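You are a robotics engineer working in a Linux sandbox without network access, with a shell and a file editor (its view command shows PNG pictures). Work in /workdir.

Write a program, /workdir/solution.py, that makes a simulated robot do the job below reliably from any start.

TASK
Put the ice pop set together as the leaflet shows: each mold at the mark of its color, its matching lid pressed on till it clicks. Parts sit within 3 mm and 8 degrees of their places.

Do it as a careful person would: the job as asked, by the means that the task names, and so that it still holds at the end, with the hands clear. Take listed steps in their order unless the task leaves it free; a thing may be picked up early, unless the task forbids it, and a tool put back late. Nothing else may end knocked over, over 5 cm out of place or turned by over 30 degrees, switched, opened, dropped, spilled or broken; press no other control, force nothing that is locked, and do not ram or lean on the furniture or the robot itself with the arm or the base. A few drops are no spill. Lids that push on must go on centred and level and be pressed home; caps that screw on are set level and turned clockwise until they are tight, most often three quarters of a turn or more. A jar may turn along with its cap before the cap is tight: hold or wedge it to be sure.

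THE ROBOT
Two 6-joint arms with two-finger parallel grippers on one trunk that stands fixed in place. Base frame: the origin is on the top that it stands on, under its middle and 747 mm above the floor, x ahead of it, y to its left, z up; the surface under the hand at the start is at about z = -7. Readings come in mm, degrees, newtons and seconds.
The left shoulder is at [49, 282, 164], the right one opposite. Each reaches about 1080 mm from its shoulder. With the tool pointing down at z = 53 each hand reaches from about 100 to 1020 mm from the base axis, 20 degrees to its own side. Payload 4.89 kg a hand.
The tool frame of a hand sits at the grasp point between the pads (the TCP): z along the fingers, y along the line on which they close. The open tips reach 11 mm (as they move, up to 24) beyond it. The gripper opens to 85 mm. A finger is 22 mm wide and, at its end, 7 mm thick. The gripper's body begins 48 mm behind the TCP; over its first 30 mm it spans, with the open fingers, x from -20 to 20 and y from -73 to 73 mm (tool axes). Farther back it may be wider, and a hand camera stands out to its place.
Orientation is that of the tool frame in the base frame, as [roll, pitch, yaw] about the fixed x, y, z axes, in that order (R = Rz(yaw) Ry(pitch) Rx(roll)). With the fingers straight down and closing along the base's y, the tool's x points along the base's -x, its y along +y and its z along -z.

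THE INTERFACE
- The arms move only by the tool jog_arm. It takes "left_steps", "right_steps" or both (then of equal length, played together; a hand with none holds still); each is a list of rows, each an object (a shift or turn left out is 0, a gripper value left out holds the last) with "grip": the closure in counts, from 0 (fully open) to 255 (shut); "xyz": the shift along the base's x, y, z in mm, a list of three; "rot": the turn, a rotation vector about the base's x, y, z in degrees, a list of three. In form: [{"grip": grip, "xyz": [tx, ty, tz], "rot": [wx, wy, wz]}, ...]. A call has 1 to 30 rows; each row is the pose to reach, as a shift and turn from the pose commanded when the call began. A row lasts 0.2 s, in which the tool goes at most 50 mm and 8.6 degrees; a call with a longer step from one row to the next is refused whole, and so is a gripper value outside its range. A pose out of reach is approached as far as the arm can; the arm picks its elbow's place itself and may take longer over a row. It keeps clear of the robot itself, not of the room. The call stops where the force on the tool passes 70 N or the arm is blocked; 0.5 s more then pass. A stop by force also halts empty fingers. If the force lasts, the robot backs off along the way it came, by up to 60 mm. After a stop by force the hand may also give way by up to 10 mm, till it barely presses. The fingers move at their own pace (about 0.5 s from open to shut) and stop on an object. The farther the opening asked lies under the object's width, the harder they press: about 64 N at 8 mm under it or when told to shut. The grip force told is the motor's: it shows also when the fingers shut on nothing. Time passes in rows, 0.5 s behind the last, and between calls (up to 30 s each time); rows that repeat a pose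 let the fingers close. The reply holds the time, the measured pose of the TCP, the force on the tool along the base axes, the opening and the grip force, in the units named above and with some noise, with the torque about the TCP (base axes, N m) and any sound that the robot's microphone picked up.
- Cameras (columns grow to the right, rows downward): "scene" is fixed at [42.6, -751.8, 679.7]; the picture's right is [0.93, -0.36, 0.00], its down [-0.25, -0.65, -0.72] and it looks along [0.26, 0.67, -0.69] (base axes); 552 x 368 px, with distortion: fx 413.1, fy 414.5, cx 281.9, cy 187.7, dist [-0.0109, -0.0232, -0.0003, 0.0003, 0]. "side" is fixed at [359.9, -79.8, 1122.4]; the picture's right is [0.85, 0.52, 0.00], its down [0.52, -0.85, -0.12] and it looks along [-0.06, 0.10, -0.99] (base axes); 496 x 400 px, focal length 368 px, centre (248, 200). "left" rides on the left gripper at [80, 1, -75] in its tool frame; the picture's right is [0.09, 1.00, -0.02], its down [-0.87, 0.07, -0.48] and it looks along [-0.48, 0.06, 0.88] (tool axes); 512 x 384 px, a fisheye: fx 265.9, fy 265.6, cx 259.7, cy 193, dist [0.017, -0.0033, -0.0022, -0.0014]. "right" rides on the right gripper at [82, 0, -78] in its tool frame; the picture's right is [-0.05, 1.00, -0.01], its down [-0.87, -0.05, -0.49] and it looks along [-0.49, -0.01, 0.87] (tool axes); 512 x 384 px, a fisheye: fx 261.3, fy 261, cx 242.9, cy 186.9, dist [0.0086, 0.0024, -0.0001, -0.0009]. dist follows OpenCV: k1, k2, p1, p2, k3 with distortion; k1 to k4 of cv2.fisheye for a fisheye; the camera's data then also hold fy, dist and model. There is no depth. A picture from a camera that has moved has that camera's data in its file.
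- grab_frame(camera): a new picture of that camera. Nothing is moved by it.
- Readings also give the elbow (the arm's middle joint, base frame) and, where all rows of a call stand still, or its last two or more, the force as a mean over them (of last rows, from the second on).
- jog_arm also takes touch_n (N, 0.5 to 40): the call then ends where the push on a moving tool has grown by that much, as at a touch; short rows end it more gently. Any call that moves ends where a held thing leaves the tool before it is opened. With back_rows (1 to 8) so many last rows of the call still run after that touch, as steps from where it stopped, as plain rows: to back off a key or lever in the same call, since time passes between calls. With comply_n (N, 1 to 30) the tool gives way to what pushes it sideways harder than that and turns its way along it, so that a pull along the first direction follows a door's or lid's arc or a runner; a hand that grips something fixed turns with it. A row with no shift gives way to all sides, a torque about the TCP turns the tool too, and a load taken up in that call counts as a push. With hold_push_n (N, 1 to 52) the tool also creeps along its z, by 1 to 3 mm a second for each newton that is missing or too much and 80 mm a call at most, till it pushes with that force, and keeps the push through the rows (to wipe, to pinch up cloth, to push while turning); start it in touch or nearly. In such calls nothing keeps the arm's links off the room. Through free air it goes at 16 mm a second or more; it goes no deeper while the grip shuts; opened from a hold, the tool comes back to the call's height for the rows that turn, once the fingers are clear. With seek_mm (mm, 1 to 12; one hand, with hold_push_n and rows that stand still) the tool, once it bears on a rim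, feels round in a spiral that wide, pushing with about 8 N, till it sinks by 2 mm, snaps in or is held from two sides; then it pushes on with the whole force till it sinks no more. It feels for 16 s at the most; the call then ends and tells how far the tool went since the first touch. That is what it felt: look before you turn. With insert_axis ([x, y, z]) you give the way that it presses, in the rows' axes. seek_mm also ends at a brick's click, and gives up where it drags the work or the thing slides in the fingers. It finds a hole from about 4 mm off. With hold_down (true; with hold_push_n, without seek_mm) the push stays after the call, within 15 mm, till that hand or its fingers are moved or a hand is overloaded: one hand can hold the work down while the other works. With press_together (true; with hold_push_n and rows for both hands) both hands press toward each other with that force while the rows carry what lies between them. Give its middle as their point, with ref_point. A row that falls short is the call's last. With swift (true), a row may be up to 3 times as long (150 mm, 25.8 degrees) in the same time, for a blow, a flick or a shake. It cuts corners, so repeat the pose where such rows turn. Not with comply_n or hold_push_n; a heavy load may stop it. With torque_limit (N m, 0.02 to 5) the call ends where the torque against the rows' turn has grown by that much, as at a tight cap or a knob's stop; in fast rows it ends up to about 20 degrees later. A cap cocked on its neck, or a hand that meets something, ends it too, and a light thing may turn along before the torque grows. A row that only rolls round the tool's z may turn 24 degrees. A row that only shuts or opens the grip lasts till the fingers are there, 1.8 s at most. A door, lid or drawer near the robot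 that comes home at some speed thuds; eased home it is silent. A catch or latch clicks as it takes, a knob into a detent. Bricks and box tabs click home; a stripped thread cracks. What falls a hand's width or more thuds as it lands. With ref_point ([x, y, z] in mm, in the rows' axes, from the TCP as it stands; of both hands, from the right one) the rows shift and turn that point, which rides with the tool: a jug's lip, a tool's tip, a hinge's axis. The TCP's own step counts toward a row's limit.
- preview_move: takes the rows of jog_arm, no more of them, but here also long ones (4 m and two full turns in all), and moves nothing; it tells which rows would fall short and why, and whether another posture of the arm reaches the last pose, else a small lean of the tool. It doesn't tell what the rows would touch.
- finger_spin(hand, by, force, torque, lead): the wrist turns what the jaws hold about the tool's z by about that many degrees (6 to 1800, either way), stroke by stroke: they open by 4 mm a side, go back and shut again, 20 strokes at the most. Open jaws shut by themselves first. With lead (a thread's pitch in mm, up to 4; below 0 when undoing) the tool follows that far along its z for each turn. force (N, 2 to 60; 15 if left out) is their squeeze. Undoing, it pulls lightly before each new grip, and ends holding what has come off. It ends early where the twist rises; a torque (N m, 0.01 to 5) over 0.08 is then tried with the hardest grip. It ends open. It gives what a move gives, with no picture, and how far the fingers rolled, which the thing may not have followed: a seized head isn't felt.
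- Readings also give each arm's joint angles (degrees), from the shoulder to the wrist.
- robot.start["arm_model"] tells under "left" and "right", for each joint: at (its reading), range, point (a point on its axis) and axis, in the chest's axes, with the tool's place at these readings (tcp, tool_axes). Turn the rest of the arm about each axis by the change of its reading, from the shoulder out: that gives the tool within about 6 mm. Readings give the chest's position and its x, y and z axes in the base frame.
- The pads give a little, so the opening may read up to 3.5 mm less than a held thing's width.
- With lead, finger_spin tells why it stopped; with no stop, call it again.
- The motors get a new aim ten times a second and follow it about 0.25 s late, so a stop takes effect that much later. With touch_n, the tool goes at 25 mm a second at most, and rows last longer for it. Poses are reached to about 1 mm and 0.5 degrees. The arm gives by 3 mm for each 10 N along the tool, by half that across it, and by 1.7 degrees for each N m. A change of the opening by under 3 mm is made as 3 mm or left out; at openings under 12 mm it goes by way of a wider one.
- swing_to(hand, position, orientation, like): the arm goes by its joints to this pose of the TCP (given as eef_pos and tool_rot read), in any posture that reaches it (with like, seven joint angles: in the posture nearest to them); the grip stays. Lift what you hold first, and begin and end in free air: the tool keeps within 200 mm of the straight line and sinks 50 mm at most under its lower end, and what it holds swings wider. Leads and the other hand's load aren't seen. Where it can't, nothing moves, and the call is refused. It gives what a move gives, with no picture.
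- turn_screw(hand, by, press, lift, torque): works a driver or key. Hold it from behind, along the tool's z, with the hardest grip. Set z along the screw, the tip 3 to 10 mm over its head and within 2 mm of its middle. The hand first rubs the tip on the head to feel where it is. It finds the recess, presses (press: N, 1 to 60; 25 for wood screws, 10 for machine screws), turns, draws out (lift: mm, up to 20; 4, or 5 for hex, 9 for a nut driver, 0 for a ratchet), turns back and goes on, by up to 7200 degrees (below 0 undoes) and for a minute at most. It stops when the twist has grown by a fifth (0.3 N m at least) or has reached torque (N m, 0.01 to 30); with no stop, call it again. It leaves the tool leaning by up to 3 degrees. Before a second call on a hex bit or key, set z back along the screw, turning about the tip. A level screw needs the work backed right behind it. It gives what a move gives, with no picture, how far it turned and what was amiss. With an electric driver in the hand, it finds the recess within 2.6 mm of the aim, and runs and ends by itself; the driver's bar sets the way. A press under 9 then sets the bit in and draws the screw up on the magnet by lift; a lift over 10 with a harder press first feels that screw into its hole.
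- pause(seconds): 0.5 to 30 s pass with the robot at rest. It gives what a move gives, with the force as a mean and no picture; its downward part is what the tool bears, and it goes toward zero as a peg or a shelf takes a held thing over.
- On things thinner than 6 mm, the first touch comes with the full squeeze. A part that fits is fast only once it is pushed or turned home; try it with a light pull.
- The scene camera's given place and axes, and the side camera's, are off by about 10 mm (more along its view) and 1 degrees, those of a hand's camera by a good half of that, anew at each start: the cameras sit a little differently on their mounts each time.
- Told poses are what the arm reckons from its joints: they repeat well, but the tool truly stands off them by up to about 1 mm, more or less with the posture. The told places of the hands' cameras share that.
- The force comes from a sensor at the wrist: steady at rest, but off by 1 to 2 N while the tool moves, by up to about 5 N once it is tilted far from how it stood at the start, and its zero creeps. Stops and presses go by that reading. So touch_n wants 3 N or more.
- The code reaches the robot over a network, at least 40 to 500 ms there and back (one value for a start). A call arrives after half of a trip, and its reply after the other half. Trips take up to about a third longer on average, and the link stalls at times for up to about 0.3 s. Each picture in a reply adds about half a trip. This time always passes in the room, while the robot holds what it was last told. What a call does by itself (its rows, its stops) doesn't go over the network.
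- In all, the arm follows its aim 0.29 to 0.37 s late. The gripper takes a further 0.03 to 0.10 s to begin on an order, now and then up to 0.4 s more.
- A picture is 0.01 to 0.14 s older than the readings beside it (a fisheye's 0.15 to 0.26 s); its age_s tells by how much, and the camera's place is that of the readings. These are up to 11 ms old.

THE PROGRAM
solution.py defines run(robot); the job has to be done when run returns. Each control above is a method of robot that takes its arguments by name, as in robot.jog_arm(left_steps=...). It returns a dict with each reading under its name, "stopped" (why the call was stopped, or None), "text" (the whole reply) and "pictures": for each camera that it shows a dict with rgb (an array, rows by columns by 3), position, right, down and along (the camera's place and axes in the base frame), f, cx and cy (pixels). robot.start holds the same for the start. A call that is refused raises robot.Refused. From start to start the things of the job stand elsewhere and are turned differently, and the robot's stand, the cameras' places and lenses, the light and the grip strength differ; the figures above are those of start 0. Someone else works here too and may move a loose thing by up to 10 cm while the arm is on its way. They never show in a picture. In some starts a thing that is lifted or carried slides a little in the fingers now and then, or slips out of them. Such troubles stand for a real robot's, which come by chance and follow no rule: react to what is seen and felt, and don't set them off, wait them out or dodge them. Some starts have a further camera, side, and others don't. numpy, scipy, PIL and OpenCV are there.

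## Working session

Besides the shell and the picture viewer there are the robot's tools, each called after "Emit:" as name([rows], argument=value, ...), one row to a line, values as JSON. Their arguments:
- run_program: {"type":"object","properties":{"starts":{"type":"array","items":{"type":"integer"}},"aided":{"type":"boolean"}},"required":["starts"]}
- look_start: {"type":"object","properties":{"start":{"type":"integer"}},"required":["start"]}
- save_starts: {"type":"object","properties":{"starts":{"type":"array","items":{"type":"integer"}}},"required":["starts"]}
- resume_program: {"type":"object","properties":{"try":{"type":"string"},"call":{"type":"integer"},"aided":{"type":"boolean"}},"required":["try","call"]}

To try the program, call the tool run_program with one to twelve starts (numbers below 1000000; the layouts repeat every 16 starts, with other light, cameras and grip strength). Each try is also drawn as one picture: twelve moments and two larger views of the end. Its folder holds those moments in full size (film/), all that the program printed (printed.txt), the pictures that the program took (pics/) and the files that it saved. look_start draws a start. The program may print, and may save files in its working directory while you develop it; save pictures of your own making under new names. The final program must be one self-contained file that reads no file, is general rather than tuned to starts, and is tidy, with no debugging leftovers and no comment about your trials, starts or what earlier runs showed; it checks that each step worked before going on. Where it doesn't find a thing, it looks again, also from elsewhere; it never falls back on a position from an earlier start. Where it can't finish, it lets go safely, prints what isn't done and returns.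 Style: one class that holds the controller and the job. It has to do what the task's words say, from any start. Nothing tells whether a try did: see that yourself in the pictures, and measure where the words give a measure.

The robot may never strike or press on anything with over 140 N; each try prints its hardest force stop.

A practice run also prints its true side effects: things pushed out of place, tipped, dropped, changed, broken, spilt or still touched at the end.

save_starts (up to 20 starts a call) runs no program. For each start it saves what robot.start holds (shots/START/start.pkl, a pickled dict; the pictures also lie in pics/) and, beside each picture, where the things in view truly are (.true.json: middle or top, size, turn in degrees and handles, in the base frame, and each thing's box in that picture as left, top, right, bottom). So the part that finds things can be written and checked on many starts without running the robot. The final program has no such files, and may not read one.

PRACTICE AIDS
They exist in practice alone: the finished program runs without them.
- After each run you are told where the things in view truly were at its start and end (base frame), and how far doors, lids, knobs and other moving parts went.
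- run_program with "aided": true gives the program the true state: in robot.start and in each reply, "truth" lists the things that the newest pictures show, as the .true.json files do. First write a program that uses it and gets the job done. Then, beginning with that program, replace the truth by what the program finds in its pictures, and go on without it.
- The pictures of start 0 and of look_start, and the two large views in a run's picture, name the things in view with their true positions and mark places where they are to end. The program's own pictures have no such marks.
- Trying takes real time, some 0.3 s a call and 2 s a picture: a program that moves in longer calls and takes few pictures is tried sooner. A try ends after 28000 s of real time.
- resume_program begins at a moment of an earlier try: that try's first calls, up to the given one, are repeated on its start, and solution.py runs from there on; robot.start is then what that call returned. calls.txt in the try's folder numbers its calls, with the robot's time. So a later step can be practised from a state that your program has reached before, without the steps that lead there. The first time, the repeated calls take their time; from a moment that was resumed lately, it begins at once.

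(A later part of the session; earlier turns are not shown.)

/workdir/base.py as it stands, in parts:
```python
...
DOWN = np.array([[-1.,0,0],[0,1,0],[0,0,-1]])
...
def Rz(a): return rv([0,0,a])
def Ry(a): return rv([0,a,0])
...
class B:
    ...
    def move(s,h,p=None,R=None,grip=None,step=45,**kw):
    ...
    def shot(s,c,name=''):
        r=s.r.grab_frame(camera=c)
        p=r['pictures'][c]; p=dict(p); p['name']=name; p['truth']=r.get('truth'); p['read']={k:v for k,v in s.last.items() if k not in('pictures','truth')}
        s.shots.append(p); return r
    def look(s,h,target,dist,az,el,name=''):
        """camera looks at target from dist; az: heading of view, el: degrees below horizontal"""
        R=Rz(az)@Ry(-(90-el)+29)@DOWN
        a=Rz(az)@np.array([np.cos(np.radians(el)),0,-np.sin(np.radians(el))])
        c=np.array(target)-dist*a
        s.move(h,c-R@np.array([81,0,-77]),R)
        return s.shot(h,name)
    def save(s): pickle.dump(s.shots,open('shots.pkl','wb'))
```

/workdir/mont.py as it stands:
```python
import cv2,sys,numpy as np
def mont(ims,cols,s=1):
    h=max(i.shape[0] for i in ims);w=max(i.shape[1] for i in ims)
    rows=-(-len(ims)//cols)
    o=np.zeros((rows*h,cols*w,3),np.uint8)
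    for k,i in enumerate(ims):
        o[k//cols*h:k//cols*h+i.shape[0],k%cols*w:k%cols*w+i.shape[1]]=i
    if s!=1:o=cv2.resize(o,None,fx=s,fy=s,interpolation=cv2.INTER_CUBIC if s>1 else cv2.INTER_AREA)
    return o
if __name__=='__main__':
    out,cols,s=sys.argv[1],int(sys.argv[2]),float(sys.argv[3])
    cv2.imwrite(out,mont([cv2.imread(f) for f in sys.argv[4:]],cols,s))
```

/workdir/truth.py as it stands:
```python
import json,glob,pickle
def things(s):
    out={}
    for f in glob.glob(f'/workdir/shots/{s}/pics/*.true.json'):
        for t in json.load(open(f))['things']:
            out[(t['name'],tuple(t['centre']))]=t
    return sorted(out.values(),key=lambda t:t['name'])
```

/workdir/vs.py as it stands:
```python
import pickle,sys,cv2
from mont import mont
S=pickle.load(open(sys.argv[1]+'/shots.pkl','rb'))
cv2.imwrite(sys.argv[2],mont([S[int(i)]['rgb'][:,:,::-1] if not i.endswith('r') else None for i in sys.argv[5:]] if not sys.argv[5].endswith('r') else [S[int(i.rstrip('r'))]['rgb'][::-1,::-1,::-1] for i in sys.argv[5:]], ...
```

```bash
cd /workdir; cat > cam.py <<'E'
import numpy as np, cv2, pickle
def axes(p): return np.array([p['right'],p['down'],p['along']]).T
def project(p,X):
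    c=(np.asarray(X,float)-p['position'])@axes(p)
    x,y,z=c[...,0],c[...,1],c[...,2]
    k=p.get('dist',[0]*5)
    if p.get('model')=='fisheye':
        r=np.hypot(x,y)+1e-12; t=np.arctan2(r,z); t2=t*t
        s=t*(1+t2*(k[0]+t2*(k[1]+t2*(k[2]+t2*k[3]))))/r
        a,b=x*s,y*s
    else:
        x=x/z;y=y/z;r2=x*x+y*y;s=1+r2*(k[0]+r2*(k[1]+r2*k[4]))
        a=x*s+2*k[2]*x*y+k[3]*(r2+2*x*x); b=y*s+k[2]*(r2+2*y*y)+2*k[3]*x*y
    return np.stack([p['f']*a+p['cx'],p.get('fy',p['f'])*b+p['cy']],-1)
def rays(p,uv):
    uv=np.asarray(uv,float)
    a=(uv[...,0]-p['cx'])/p['f'];b=(uv[...,1]-p['cy'])/p.get('fy',p['f'])
    k=p.get('dist',[0]*5)
    if p.get('model')=='fisheye':
        d=np.hypot(a,b)+1e-12;t=d.copy()
        for _ in range(8):
            t2=t*t;t=d/(1+t2*(k[0]+t2*(k[1]+t2*(k[2]+t2*k[3]))))
        v=np.stack([a/d*np.sin(t),b/d*np.sin(t),np.cos(t)],-1)
    else:
        x,y=a,b
        for _ in range(8):
            r2=x*x+y*y;s=1+r2*(k[0]+r2*(k[1]+r2*k[4]));x=a/s;y=b/s
        v=np.stack([x,y,np.ones_like(x)],-1);v/=np.linalg.norm(v,axis=-1,keepdims=True)
    return v@axes(p).T
def onz(p,uv,z):
    d=rays(p,uv);return p['position']+d*((z-p['position'][2])/d[...,2])[...,None]
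def tri(obs):
    A=np.zeros((3,3));b=np.zeros(3)
    for p,uv in obs:
        d=rays(p,uv);M=np.eye(3)-np.outer(d,d);A+=M;b+=M@p['position']
    return np.linalg.solve(A,b)
def rectify(p,o,u,v,w,h,res):
    a,b=np.meshgrid((np.arange(int(w/res))+.5)*res-w/2,(np.arange(int(h/res))+.5)*res-h/2)
    uv=project(p,np.array(o)+a[...,None]*np.array(u)+b[...,None]*np.array(v)).astype(np.float32)
    return cv2.remap(p['rgb'],uv[...,0],uv[...,1],cv2.INTER_CUBIC)
def start(s): return pickle.load(open(f'/workdir/shots/{s}/start.pkl','rb'))
E
python3 -c "
from truth import *
from cam import *
from mont import mont
for s in (0,16,2,18,34,14,30,46):
    T=things(s); print(s,list(start(s)['pictures']),[(t['centre'],t['size'][0],t['yaw']) for t in T if 'stand' in t['name'] or 'lid' in t['name']][:4])
for s in (1002, 50014, 777, 4242, 99999, 123456, 31337): print(s,list(start(s)['pictures']),start(s)['pictures']['left']['rgb'].shape,start(s)['pictures']['left']['f'],start(s)['pictures']['right']['f'])
ims=[]
for s in range(16):
    t=[t for t in things(s) if 'leaf' in t['name']][0]
    a=np.radians(t['yaw']);u=np.array([np.cos(a),np.sin(a),0]);n=np.array([-u[1],u[0],0])
    up=n*t['size'][1]+np.array([0,0,t['size'][2]]);up/=np.linalg.norm(up)
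    ims.append(rectify(start(s)['pictures']['side'],t['centre'],u,-up,490,370,1)[:,:,::-1])
cv2.imwrite('v/a.png',mont(ims,4))
"
```

```text
0 ['scene', 'right', 'left', 'side'] [([286.0, -5.0, 29.0], 254.0, -71.0), ([432.0, -420.0, 12.0], 54.0, 136.0), ([511.0, -242.0, 12.0], 54.0, 16.0), ([310.0, -232.0, 51.0], 54.0, 101.0)]
16 ['scene', 'right', 'left', 'side'] [([286.0, -5.0, 29.0], 254.0, -71.0), ([434.0, -419.0, 12.0], 54.0, 136.0), ([512.0, -246.0, 12.0], 54.0, 16.0), ([310.0, -232.0, 51.0], 54.0, 101.0)]
2 ['scene', 'right', 'left', 'side'] [([205.0, 33.0, 32.0], 256.0, -3.0), ([318.0, -392.0, 15.0], 55.0, 77.0), ([485.0, -221.0, 15.0], 55.0, -86.0), ([217.0, -135.0, 15.0], 55.0, -95.0)]
18 ['scene', 'right', 'left', 'side'] [([205.0, 33.0, 32.0], 256.0, -3.0), ([346.0, -400.0, 25.0], 55.0, 30.0), ([467.0, -250.0, 15.0], 55.0, 78.0), ([252.0, -162.0, 25.0], 55.0, -8.0)]
34 ['scene', 'right', 'left', 'side'] [([205.0, 33.0, 32.0], 256.0, -3.0), ([324.0, -417.0, 15.0], 55.0, 94.0), ([477.0, -330.0, 15.0], 55.0, -57.0), ([260.0, -174.0, 25.0], 55.0, -62.0)]
14 ['scene', 'right', 'left', 'side'] [([194.0, -8.0, 34.0], 250.0, 53.0), ([336.0, -543.0, 17.0], 54.0, 22.0), ([561.0, -389.0, 17.0], 54.0, -168.0), ([328.0, -273.0, 55.0], 54.0, 82.0)]
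30 ['scene', 'right', 'left', 'side'] [([194.0, -8.0, 34.0], 250.0, 53.0), ([336.0, -543.0, 17.0], 54.0, 22.0), ([562.0, -392.0, 17.0], 54.0, -168.0), ([328.0, -273.0, 55.0], 54.0, 82.0)]
46 ['scene', 'right', 'left', 'side'] [([194.0, -8.0, 34.0], 250.0, 53.0), ([336.0, -544.0, 17.0], 54.0, 22.0), ([561.0, -389.0, 17.0], 54.0, -168.0), ([328.0, -273.0, 55.0], 54.0, 82.0)]
1002 ['scene', 'right', 'left', 'side'] (384, 512, 3) 247.7 256.0
50014 ['scene', 'right', 'left', 'side'] (384, 512, 3) 263.4 237.1
777 ['scene', 'right', 'left', 'side'] (384, 512, 3) 250.5 257.3
4242 ['scene', 'right', 'left', 'side'] (384, 512, 3) 240.1 265.2
99999 ['scene', 'right', 'left', 'side'] (384, 512, 3) 241.8 243.8
123456 ['scene', 'right', 'left', 'side'] (384, 512, 3) 245.3 247.2Traceback (most recent call last):
  File "<string>", line 7, in <module>
    for s in (1002, 50014, 777, 4242, 99999, 123456, 31337): print(s,list(start(s)['pictures']),start(s)['pictures']['left']['rgb'].shape,start(s)['pictures']['left']['f'],start(s)['pictures']['right']['f'])
                                                                          ~~~~~^^^
  File "/workdir/cam.py", line 41, in start
    def start(s): return pickle.load(open(f'/workdir/shots/{s}/start.pkl','rb'))
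                                     ~~~~^^^^^^^^^^^^^^^^^^^^^^^^^^^^^^^^^^^^^^
FileNotFoundError: [Errno 2] No such file or directory: '/workdir/shots/31337/start.pkl'
```

View /workdir/v/a.png

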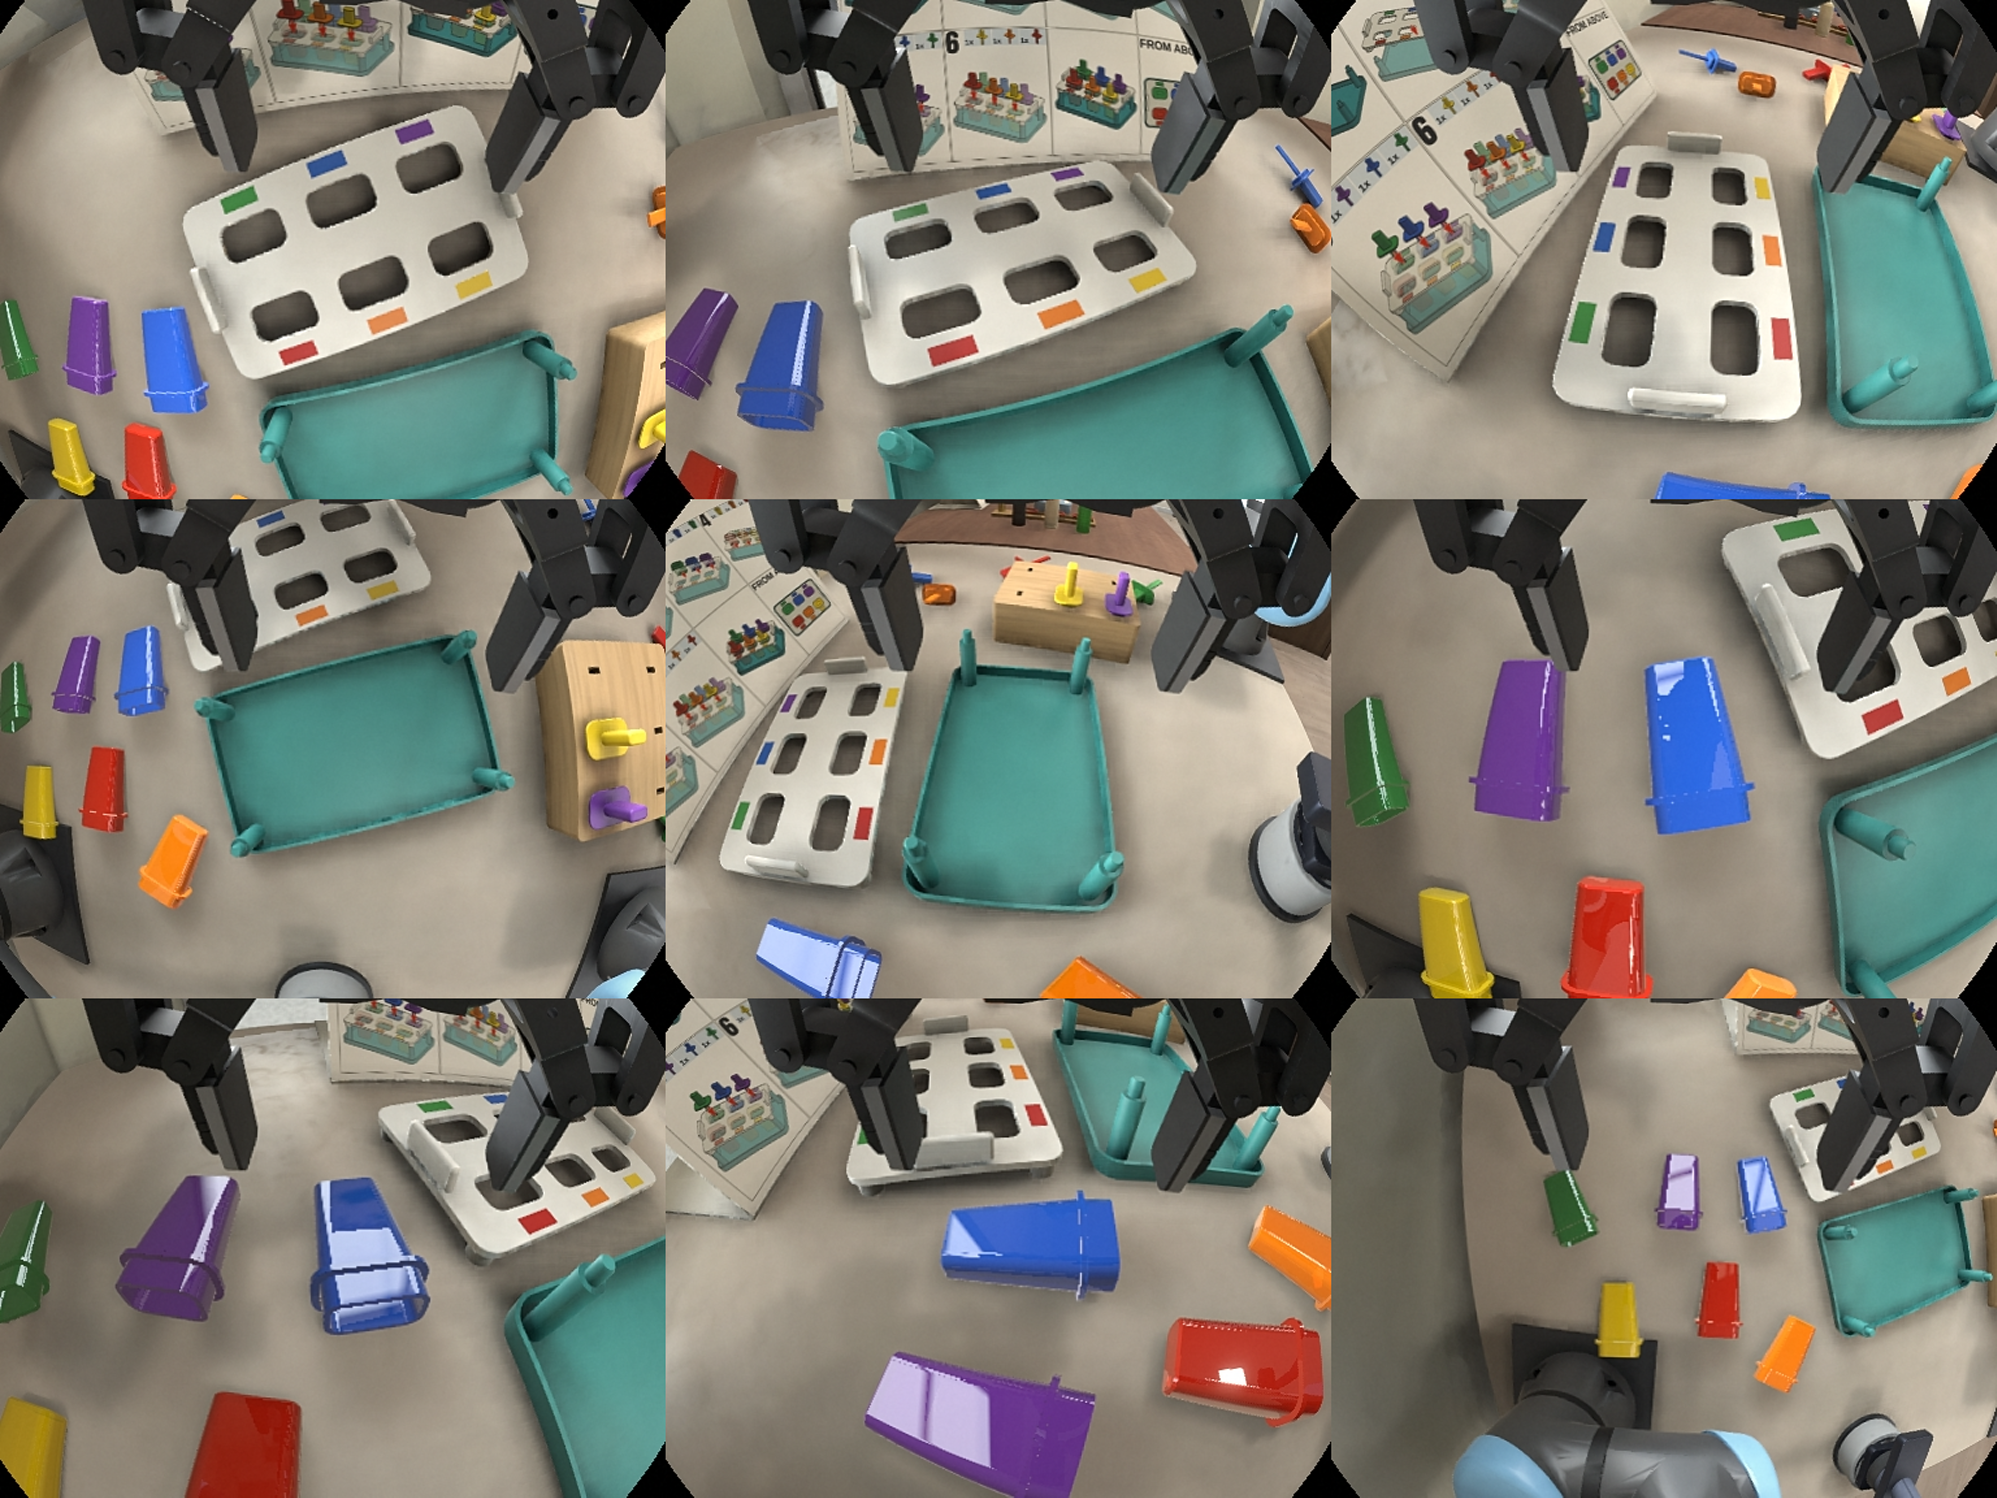

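```bash
cd /workdir; python3 -c "
from truth import *
from cam import *
from mont import mont
import os
for s in sorted(map(int,os.listdir('shots'))):
    if s<16: continue
    T=things(s)
    if not T: continue
    z=[t for t in T if 'stand' in t['name']][0]['foot_top_z'][0]
    print(s,s%16,'lids',[(int(t['centre'][0]),int(t['centre'][1]),int(t['centre'][2]-z),t['tilt']) for t in T if 'lid' in t['name']],'molds',[(int(t['centre'][2]-z),t['tilt']) for t in T if 'p mold' in t['name'] and t['tilt']!=84])
ims=[]
for s in range(16):
    t=[t for t in things(s) if 'leaf' in t['name']][0]
    a=np.radians(t['yaw']);u=np.array([np.cos(a),np.sin(a),0]);n=np.array([-u[1],u[0],0])
    up=n*t['size'][1]+np.array([0,0,t['size'][2]]);up/=np.linalg.norm(up)
    ims.append(rectify(start(s)['pictures']['side'],t['centre'],u,-up,490,370,1.1)[:,:,::-1])
cv2.imwrite('v/leaflets.png',mont(ims,4))
"
```

```text
16 0 lids [(434, -419, 19, 106), (512, -246, 19, 106), (310, -232, 58, 0), (218, -436, 19, 106), (611, -296, 19, 106), (249, -243, 58, 0)] molds []
18 2 lids [(346, -400, 29, 111), (467, -250, 19, 106), (252, -162, 29, 111), (34, -167, 19, 106), (380, -455, 19, 106), (295, -237, 58, 0)] molds []
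30 14 lids [(336, -543, 19, 106), (562, -392, 19, 106), (328, -273, 57, 0), (244, -390, 57, 3), (445, -482, 19, 106), (267, -264, 57, 0)] molds []
34 2 lids [(324, -417, 19, 106), (477, -330, 19, 106), (260, -174, 29, 112), (36, -166, 19, 106), (383, -459, 19, 106), (295, -237, 58, 0)] molds []
46 14 lids [(336, -544, 19, 106), (561, -389, 19, 106), (328, -273, 57, 0), (244, -390, 57, 2), (443, -485, 19, 106), (267, -264, 57, 0)] molds []
777 9 lids [(172, -283, 62, 0), (378, -193, 21, 106), (68, -225, 21, 106), (258, -205, 62, 0), (410, -374, 21, 106), (237, -298, 62, 0)] molds []
1002 10 lids [(392, -510, 18, 106), (429, -281, 18, 106), (214, -229, 18, 106), (306, -326, 54, 0), (585, -335, 18, 106), (254, -413, 54, 0)] molds []
4242 2 lids [(316, -423, 19, 106), (498, -255, 19, 106), (190, -152, 19, 106), (39, -162, 19, 106), (386, -459, 19, 106), (295, -237, 58, 0)] molds []
50014 14 lids [(335, -541, 19, 106), (562, -393, 19, 106), (328, -273, 57, 0), (244, -390, 57, 3), (445, -481, 19, 106), (267, -264, 57, 0)] molds []
99999 15 lids [(381, -431, 17, 106), (428, -157, 17, 106), (187, -218, 17, 106), (283, -366, 17, 106), (544, -322, 17, 106), (388, -230, 53, 0)] molds []
123456 0 lids [(428, -425, 19, 106), (509, -236, 19, 106), (310, -232, 58, 0), (213, -442, 19, 106), (618, -291, 19, 106), (249, -243, 58, 0)] molds []
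```

View /workdir/v/leaflets.png

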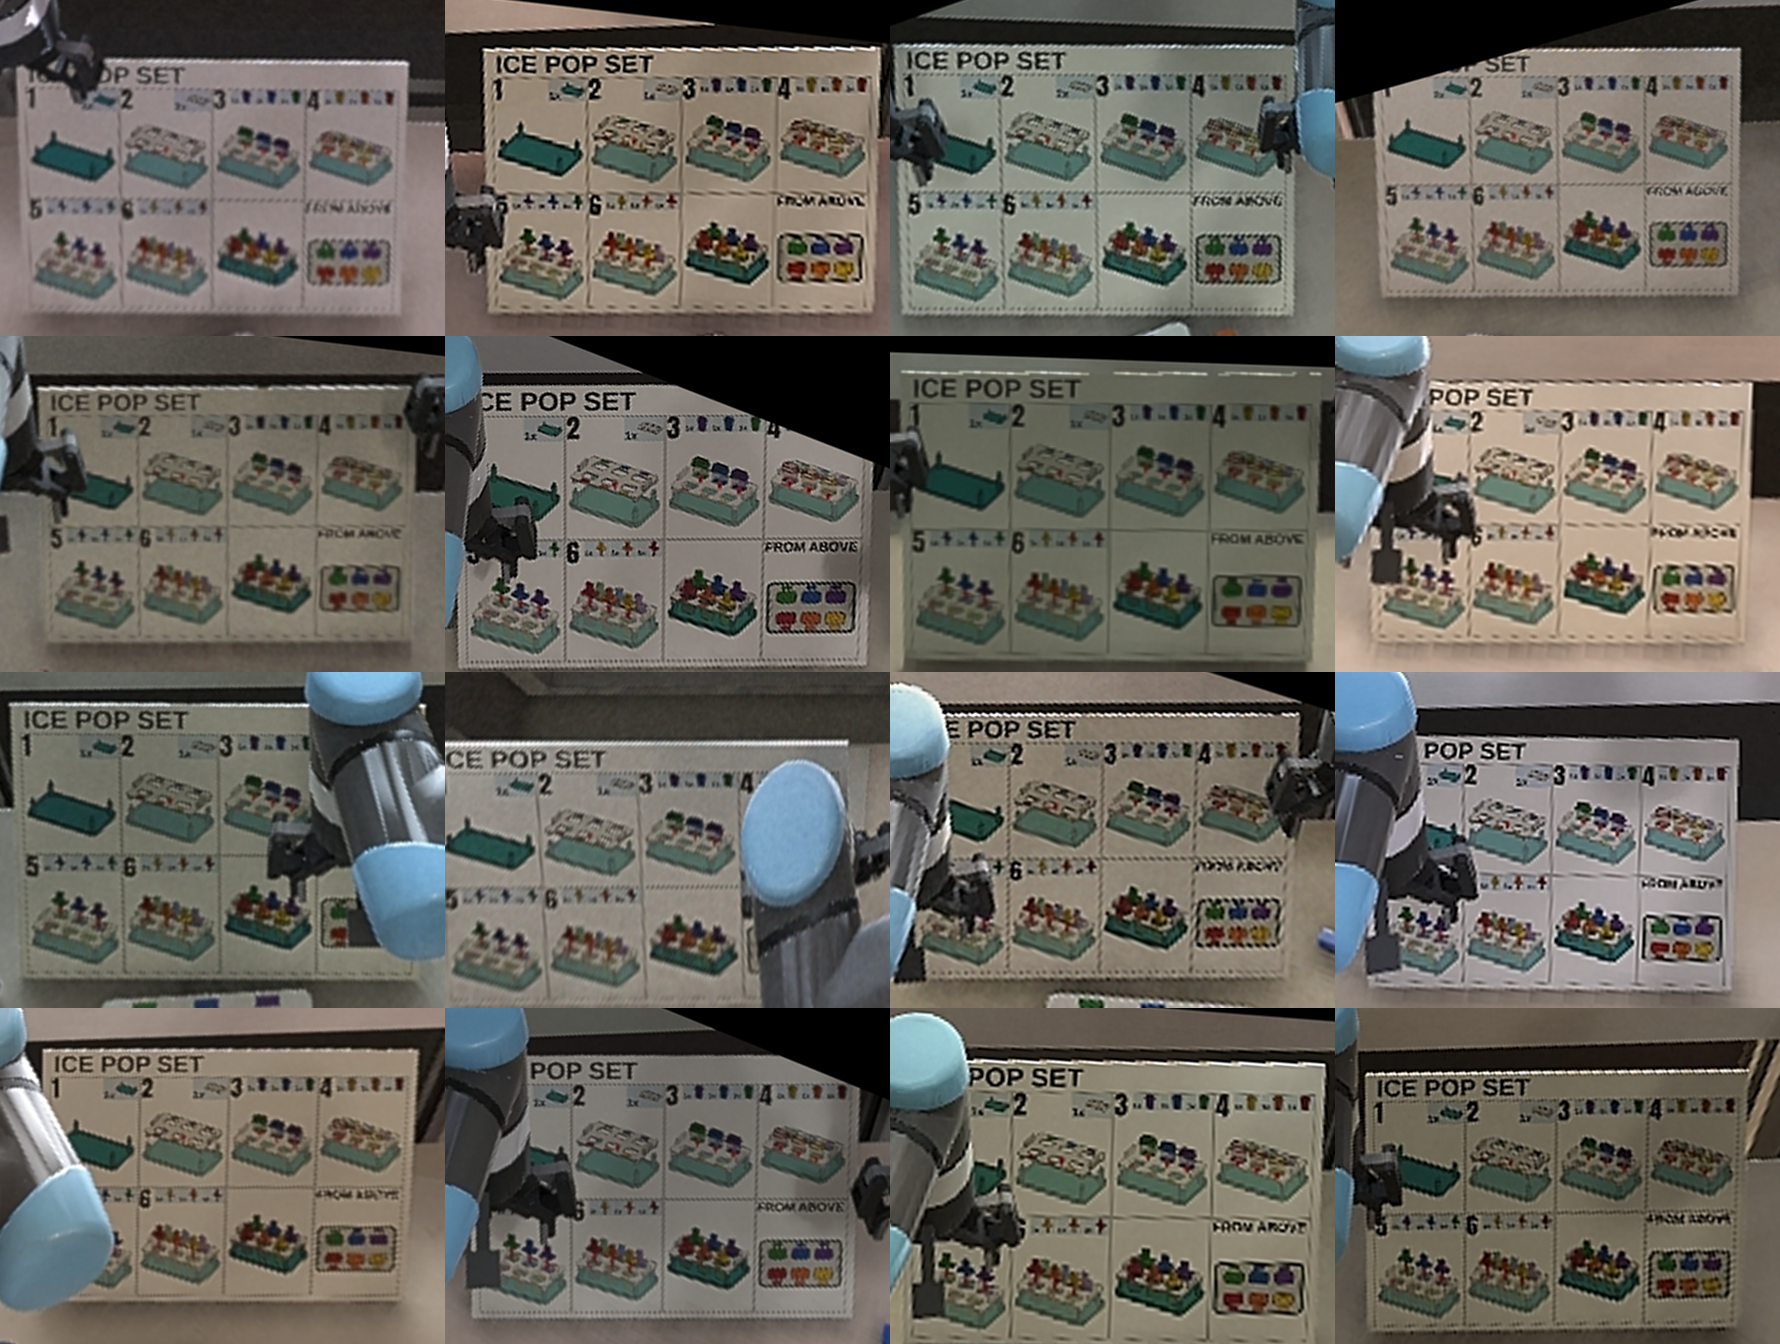

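```bash
cd /workdir
cat base.py - > solution.py <<'E'
def run(robot):
    b=B(robot)
    T={t['name']:t for t in robot.start['truth']} if isinstance(robot.start['truth'],list) else {t['name']:t for t in robot.start['truth']['things']}
    print(T['mold frame'])
    c=np.array(T['mold frame']['centre'])
    b.move('right',[480,-420,330],DOWN)
    for h,m in(('left',1),('right',-1)):
        b.move(h,[420,150*m,300],DOWN)
        for d,az,el in[(260,0,61),(200,0,90),(240,-60,55),(220,-110,75),(330,-60,90),(300,0,45),(240,60,55),(220,110,75),(180,60,90)]:
            b.look(h,c,d,az,el,'cal')
        b.move(h,[400,150*m,300],DOWN)
        b.look(h,[30,0,100],420,-130*m,30,'pole')
        b.look(h,[30,0,300],420,-110*m,10,'pole')
        b.move(h,[480,420*m,330],DOWN)
        if h=='left':
            b.move(h,[500,350,300],Rz(90)@Ry(20)@DOWN); b.shot(h,'wall')
            b.move(h,[420,350,420],Rz(120)@Ry(20)@DOWN); b.shot(h,'wall')
            b.move(h,[480,420*m,330],DOWN)
    b.move('right',[450,-200,270],Rz(90)@Ry(50)@DOWN)
    b.move('left',[450,60,200],DOWN); b.shot('right','grip')
    for g in (0,100,170,215,255):
        b.move('left',[450,60,200],Rz(-90)@DOWN,grip=g); b.move('left',grip=g); b.shot('right','grip%d'%g); b.shot('left','own%d'%g)
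    for g in range(240,-1,-20): b.move('left',grip=g)
    b.save()
E
```

```text
(no output)
```

Emit:
run_program(starts=[6], aided=true)

```text
start 6: the program ran to its end; ended at 153 s after 92 calls; force stops 0; side effects: none; picture: runs/004_start6/film.png
truly, at the start (base frame, mm): ice pop stand middle [231.0, 14.0, 35.0], turned 162.0 degrees; mold frame middle [462.0, 32.0, 20.0], turned -91.0 degrees; ice pop mold middle [393.0, 286.0, 15.0], turned -83.0 degrees; ice pop mold middle [218.0, 215.0, 15.0], turned -101.0 degrees; ice pop mold middle [342.0, 210.0, 15.0], turned 88.0 degrees; ice pop mold middle [293.0, 423.0, 15.0], turned -84.0 degrees; ice pop mold middle [460.0, 392.0, 15.0], turned 81.0 degrees; ice pop mold middle [214.0, 326.0, 15.0], turned -82.0 degrees; stick lid middle [232.0, -349.0, 57.0], turned 94.0 degrees; stick lid middle [454.0, -231.0, 18.0], turned 143.0 degrees; stick lid middle [273.0, -177.0, 18.0], turned 18.0 degrees; stick lid middle [171.0, -344.0, 57.0], turned -101.0 degrees; stick lid middle [431.0, -366.0, 18.0], turned -25.0 degrees; stick lid middle [239.0, -261.0, 57.0], turned -87.0 degrees; ice pop set leaflet middle [687.0, 3.0, 141.0], turned -90.0 degrees
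truly, at the end (base frame, mm): ice pop stand middle [231.0, 14.0, 35.0], turned 162.0 degrees; mold frame middle [462.0, 32.0, 20.0], turned -91.0 degrees; ice pop mold middle [393.0, 286.0, 15.0], turned -83.0 degrees; ice pop mold middle [218.0, 215.0, 15.0], turned -101.0 degrees; ice pop mold middle [342.0, 210.0, 15.0], turned 88.0 degrees; ice pop mold middle [293.0, 423.0, 15.0], turned -84.0 degrees; ice pop mold middle [460.0, 392.0, 15.0], turned 81.0 degrees; ice pop mold middle [214.0, 326.0, 15.0], turned -82.0 degrees; stick lid middle [298.0, -399.0, 57.0], turned 110.0 degrees; stick lid middle [454.0, -231.0, 18.0], turned 143.0 degrees; stick lid middle [273.0, -177.0, 18.0], turned 18.0 degrees; stick lid middle [240.0, -422.0, 57.0], turned -67.0 degrees; stick lid middle [431.0, -366.0, 18.0], turned -25.0 degrees; stick lid middle [264.0, -318.0, 57.0], turned -69.0 degrees; ice pop set leaflet middle [687.0, 3.0, 141.0], turned -90.0 degrees; drying block middle [280.0, -358.0, 28.0], turned -69.0 degrees
 3.9, 0.0, 106.4, 110.4, 90.0, 24.0] None [-0.8, 1.0, -0.8] 28.3 []
left -> [450.  60. 200.] [452.7, 87.9, 209.7] [180.0, 0.0, 178.9] [25.1, 3.9, 0.0, 106.4, 110.4, 90.0, 24.0] None [-0.7, 1.3, -1.0] 13.2 []
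left -> [452.7  87.9 209.7] [452.7, 87.9, 209.7] [180.0, 0.0, 178.9] [25.1, 3.9, 0.0, 106.4, 110.4, 90.0, 24.0] None [-0.7, 1.4, -0.8] 13.2 []
left -> [450.  60. 200.] [452.7, 87.8, 209.6] [180.0, 0.0, 178.9] [25.1, 3.9, 0.0, 106.5, 110.4, 90.0, 24.0] None [-0.7, 1.3, -1.0] 0.0 []
left -> [452.7  87.8 209.6] [452.7, 87.9, 209.6] [180.0, 0.0, 178.9] [25.1, 3.9, 0.0, 106.5, 110.4, 90.0, 24.0] None [-0.7, 1.2, -0.9] 0.0 []
left -> [452.7  87.9 209.6] [452.7, 87.8, 209.6] [180.0, 0.0, 178.9] [25.1, 3.9, 0.0, 106.5, 110.4, 90.0, 24.0] None [-0.8, 1.3, -1.0] 6.1 []
left -> [452.7  87.8 209.6] [452.7, 87.8, 209.6] [180.0, 0.0, 178.9] [25.1, 3.9, 0.0, 106.5, 110.4, 90.0, 24.0] None [-0.6, 1.3, -0.7] 12.0 []
left -> [452.7  87.8 209.6] [452.7, 87.8, 209.5] [180.0, 0.0, 178.9] [25.1, 3.9, 0.0, 106.5, 110.4, 90.0, 24.0] None [-0.6, 1.4, -0.9] 18.1 []
left -> [452.7  87.8 209.5] [452.7, 87.8, 209.5] [-179.9, 0.0, 178.9] [25.1, 3.9, 0.0, 106.5, 110.4, 89.9, 24.0] None [-0.6, 1.2, -1.1] 24.8 []
left -> [452.7  87.8 209.5] [452.7, 87.8, 209.5] [-179.9, 0.0, 178.9] [25.1, 3.9, 0.0, 106.5, 110.4, 89.9, 24.0] None [-1.0, 1.2, -0.9] 31.9 []
left -> [452.7  87.8 209.5] [452.6, 87.6, 210.5] [-179.9, 0.0, 178.9] [25.1, 3.9, 0.0, 106.4, 110.2, 89.9, 24.0] None [-0.6, 1.1, -1.0] 38.9 []
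left -> [452.6  87.6 210.5] [452.6, 87.6, 210.5] [-179.9, 0.0, 178.9] [25.1, 3.9, 0.0, 106.4, 110.2, 89.9, 24.0] None [-0.6, 1.0, -0.9] 44.7 []
left -> [452.6  87.6 210.5] [452.6, 87.6, 210.5] [-179.9, 0.0, 178.9] [25.1, 3.9, 0.0, 106.4, 110.2, 89.9, 24.0] None [-0.5, 1.1, -0.6] 52.1 []
left -> [452.6  87.6 210.5] [452.6, 87.6, 210.4] [-179.9, 0.0, 178.9] [25.1, 3.9, 0.0, 106.4, 110.2, 89.9, 24.0] None [-0.5, 1.2, -0.8] 58.8 []
left -> [452.6  87.6 210.4] [452.6, 87.6, 210.4] [-179.9, 0.0, 178.9] [25.1, 3.9, 0.0, 106.4, 110.2, 89.9, 24.0] None [-0.6, 1.1, -0.5] 64.9 []
left -> [452.6  87.6 210.4] [452.6, 87.6, 210.4] [-179.9, 0.0, 178.9] [25.1, 3.9, 0.0, 106.4, 110.3, 89.9, 24.0] None [-0.7, 1.1, -0.9] 72.0 []
left -> [452.6  87.6 210.4] [452.6, 87.6, 210.3] [-179.9, 0.0, 178.9] [25.1, 3.9, 0.0, 106.4, 110.3, 89.9, 24.0] None [-0.7, 1.2, -1.1] 78.8 []
left -> [452.6  87.6 210.3] [452.6, 87.6, 210.3] [-179.9, 0.0, 178.9] [25.1, 3.9, 0.0, 106.4, 110.3, 89.9, 24.0] None [-0.5, 1.1, -0.7] 84.8 []
```

```bash
cd /workdir; sed -n 1,40p runs/004_start6/printed.txt | cut -c1-260 | awk 'NR==1||NR>26||!/None/'; python3 vs.py runs/004_start6 v/a.png 4 0.95 9r 10 11 12 22 23 24 25 26 30 34
```

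```text
{'name': 'mold frame', 'centre': [462.0, 32.0, 20.0], 'size': [242.0, 142.0, 40.0], 'yaw': -91.0, 'tilt': 0, 'foot_top_z': [0.0, 39.0]}
right -> [437.5 -10.5 148.5] [437.6, -11.1, 148.2] [179.9, 6.0, -119.8] [32.1, 10.8, 0.0, 110.2, 126.2, 87.1, -28.0] None [-0.5, -0.4, 0.0] 85.3 []
right -> [461.   34.8 138.2] [461.5, 35.1, 138.2] [-179.9, -14.2, -70.0] [41.2, 23.7, 0.0, 92.3, 110.9, 103.2, -68.3] None [-1.0, -0.6, -0.4] 85.3 []
right -> [478.8  61.   93.4] [478.8, 61.3, 93.0] [179.9, -28.8, -120.1] [40.4, 41.6, 0.0, 67.8, 82.0, 99.2, -17.3] None [-0.5, 0.9, 0.0] 85.3 []
right -> [ 400. -150.  300.] [399.3, -150.4, 300.0] [-179.9, -0.2, -179.8] [20.5, -10.4, 0.0, 106.2, 95.6, 90.0, 20.3] None [-0.3, 0.6, -0.7] 85.3 []
right -> [ 193.7 -195.1  285.7] [193.7, -194.5, 286.2] [179.9, 31.0, -50.1] [-1.1, -39.7, 0.0, 123.9, 62.6, 67.2, -135.4] None [0.3, -0.6, 0.1] 85.3 []
right -> [ 133.6 -284.5  387.4] [149.0, -263.4, 364.1] [-179.3, 46.4, -65.0] [-58.1, -51.5, 0.0, 115.0, 17.4, 84.3, -175.2] None [-0.4, -1.3, 0.5] 85.3 []
right -> [ 480. -420.  330.] [479.7, -420.1, 330.1] [-179.9, -0.1, -180.0] [-18.6, -12.8, 0.0, 103.7, 90.9, 90.1, -18.6] None [-0.3, 0.5, 0.1] 85.3 []
right -> [ 450. -200.  270.] [449.4, -200.1, 269.7] [179.8, -50.0, -89.7] [32.4, 11.2, 0.0, 93.8, 72.6, 130.3, -45.6] None [-1.2, 1.8, -0.5] 85.3 []
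left -> [450.  60. 200.] [452.1, 87.4, 209.8] [179.8, -0.1, 179.9] [25.3, 4.0, 0.0, 106.3, 110.1, 90.2, 25.2] None [-0.6, -0.1, -1.0] 85.3 []
left -> [450.  60. 200.] [452.7, 87.0, 209.7] [180.0, 0.0, 178.9] [25.2, 4.0, 0.0, 106.3, 110.3, 90.0, 24.1] None [-0.3, 0.9, -0.7] 85.3 []
left -> [452.7  87.  209.7] [452.7, 87.0, 209.7] [180.0, 0.0, 178.9] [25.2, 4.0, 0.0, 106.3, 110.3, 90.0, 24.1] None [-0.3, 1.1, -0.7] 85.3 []
left -> [450.  60. 200.] [452.8, 87.0, 209.6] [180.0, 0.0, 178.9] [25.2, 4.0, 0.0, 106.3, 110.3, 90.0, 24.1] None [-0.5, 1.0, -0.8] 52.5 []
left -> [452.8  87.  209.6] [452.8, 87.0, 209.6] [180.0, 0.0, 178.9] [25.2, 4.0, 0.0, 106.3, 110.3, 90.0, 24.1] None [-0.5, 1.0, -1.0] 52.5 []
left -> [450.  60. 200.] [452.7, 87.9, 209.7] [180.0, 0.0, 178.9] [25.1, 3.9, 0.0, 106.4, 110.4, 90.0, 24.0] None [-0.7, 1.2, -0.9] 28.3 []
```

View /workdir/v/a.png

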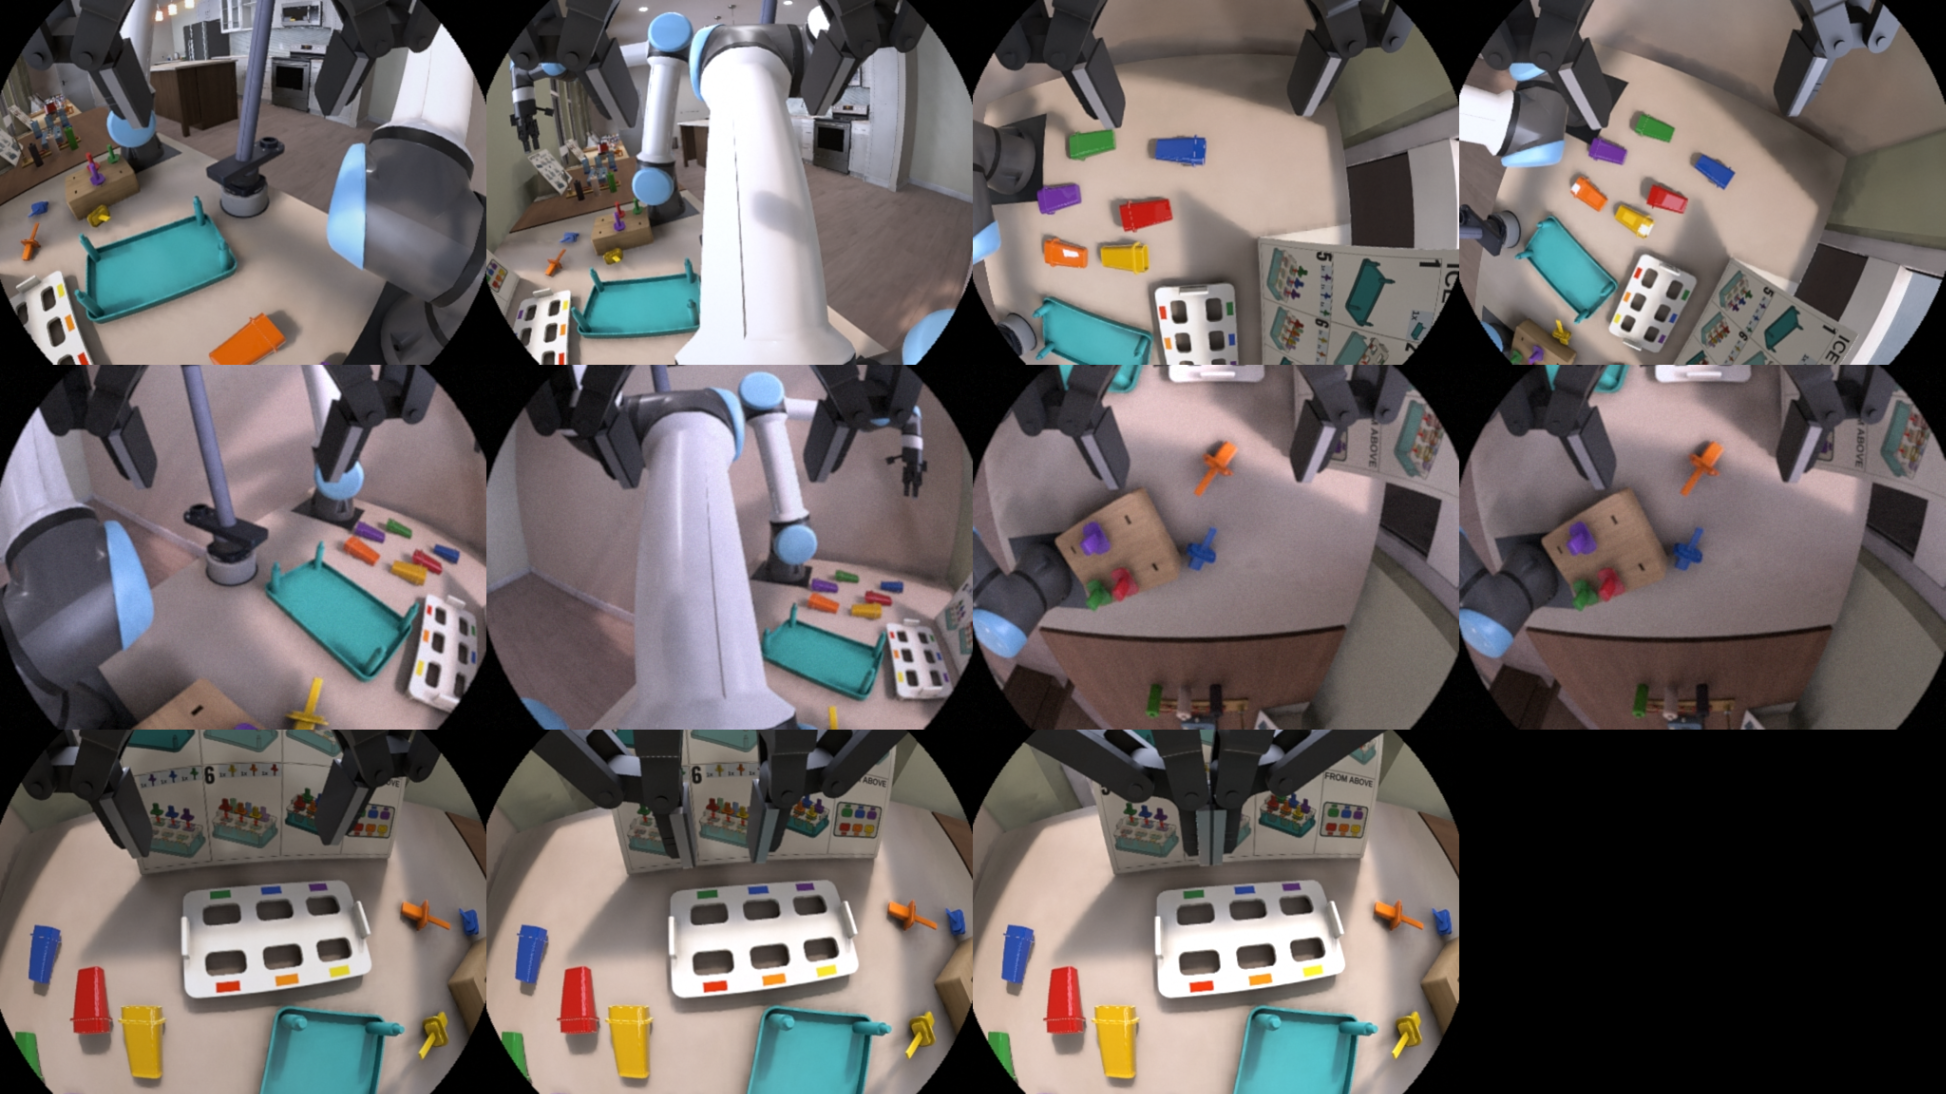

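```bash
cd /workdir; cat > cal0.py <<'E'
from cam import *
from mont import mont
from scipy.optimize import least_squares
from scipy.spatial.transform import Rotation as Rot
def Rz(a): return Rot.from_euler('z',a,degrees=True).as_matrix()
def corr(p,c):
    A=axes(p); u,_,vt=np.linalg.svd(A); A=u@vt
    q=dict(p); q['position']=p['position']+A@c[:3]; A=A@Rot.from_rotvec(np.radians(c[3:])).as_matrix()
    q['right'],q['down'],q['along']=A.T; return q
def hand(p): return int(np.linalg.norm(p['position']-p['read']['left_eef_pos'])>np.linalg.norm(p['position']-p['read']['right_eef_pos'])) if 'hand' not in p else p['hand']
def calib(S,c,yaw,z,sc):
    M=np.array([[x*sc,y*sc,0] for y in(-60,60) for x in(-68,0,68)],float)
    P=M@Rz(yaw).T+[c[0],c[1],z+17]
    x=np.r_[np.zeros(12),P.ravel()]
    for it in range(4):
        obs=[];P=x[12:].reshape(6,3)
        for p in S:
            h=hand(p);q=corr(p,x[6*h:6*h+6])
            for k in range(6):
                u,v=Rz(yaw).T[:2]; w,hh=(50,34) if it==0 else (34,17)
                im=rectify(q,P[k],u,v,w,hh,.25).astype(float)
                ch=im.max(2)-im.min(2); m=(ch>0.5*np.percentile(ch,95)+.5*np.percentile(ch,20)).astype(np.uint8)
                n,l,st,ce=cv2.connectedComponentsWithStats(m)
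                if n<2: continue
                j=1+st[1:,4].argmax(); a=st[j,4]/16
                if not 200<a<400: continue
                X=P[k]+u*((ce[j,0]+.5)*.25-w/2)+v*((ce[j,1]+.5)*.25-hh/2)
                obs.append((p,h,k,project(q,X),st[j,2]/4,st[j,3]/4))
        def res(x):
            P=x[12:].reshape(6,3)
            return np.r_[np.concatenate([project(corr(p,x[6*h:6*h+6]),P[k])-uv for p,h,k,uv,*_ in obs]),x[:12]*np.tile([.05]*3+[.5]*3,2)]
        r=least_squares(res,x,loss='soft_l1',f_scale=.4); x=r.x
        print(len(obs),np.median(np.abs(r.fun)),np.std(r.fun),x[:12].round(2))
    print(((x[12:].reshape(6,3)-[c[0],c[1],z])@Rz(yaw)).round(2), np.median([o[4:] for o in obs],0))
    return x
if __name__=='__main__':
    S=pickle.load(open('runs/004_start6/shots.pkl','rb'))
    for i,p in enumerate(S): p['hand']=int(abs(p['f']-S[0]['f'])>.01)
    x=calib([p for p in S if p['name']=='cal'],[462,32],-91,0,1)
    Q=[corr(p,x[6*hand(p):6*hand(p)+6]) for p in S]
    pickle.dump((Q,x),open('v/q6.pkl','wb'))
    P=x[12:].reshape(6,3);c=P.mean(0);d=P[2]+P[5]-P[0]-P[3];yaw=np.degrees(np.arctan2(d[1],d[0]));print(c,yaw)
    u,v=Rz(yaw).T[:2]
    ims=[]
    for i in (1,5,2,14):
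        im=rectify(Q[i],c,u,-v,280,180,1/3.5)[:,:,::-1].copy()
        for a in range(-140,141,10):
            for b in range(-90,91,10): cv2.circle(im,(int((a+140)*3.5),int((b+90)*3.5)),2 if a%50==0 and b%50==0 else 1,(255,0,255),-1)
        ims.append(im)
    cv2.imwrite('v/a.png',mont(ims,2))
E
python3 cal0.py
```

```text
105 0.1735485119918394 0.3363214041060731 [ 3.03  0.39  8.21 -0.85 -0.37  0.09 -0.54  0.73  5.85 -0.17  1.23 -0.05]
105 0.16008206747611098 0.33608156970064806 [ 3.03  0.4   8.21 -0.85 -0.37  0.11 -0.6   0.76  5.83 -0.16  1.24 -0.04]
105 0.15947967413360686 0.33538264768835374 [ 3.03  0.41  8.19 -0.85 -0.37  0.11 -0.59  0.76  5.82 -0.16  1.24 -0.04]
105 0.16228699329835194 0.3356960638835363 [ 3.04  0.41  8.2  -0.85 -0.37  0.11 -0.59  0.76  5.83 -0.16  1.24 -0.04]
[[-69.42 -62.54  20.  ]
 [  0.4  -61.76  19.78]
 [ 70.53 -61.04  19.82]
 [-70.85  59.66  19.59]
 [ -0.69  60.34  19.71]
 [ 69.27  61.09  19.51]] [27.   11.25]
[461.29351158  32.13734815  19.73690085] -90.39862485673287
```

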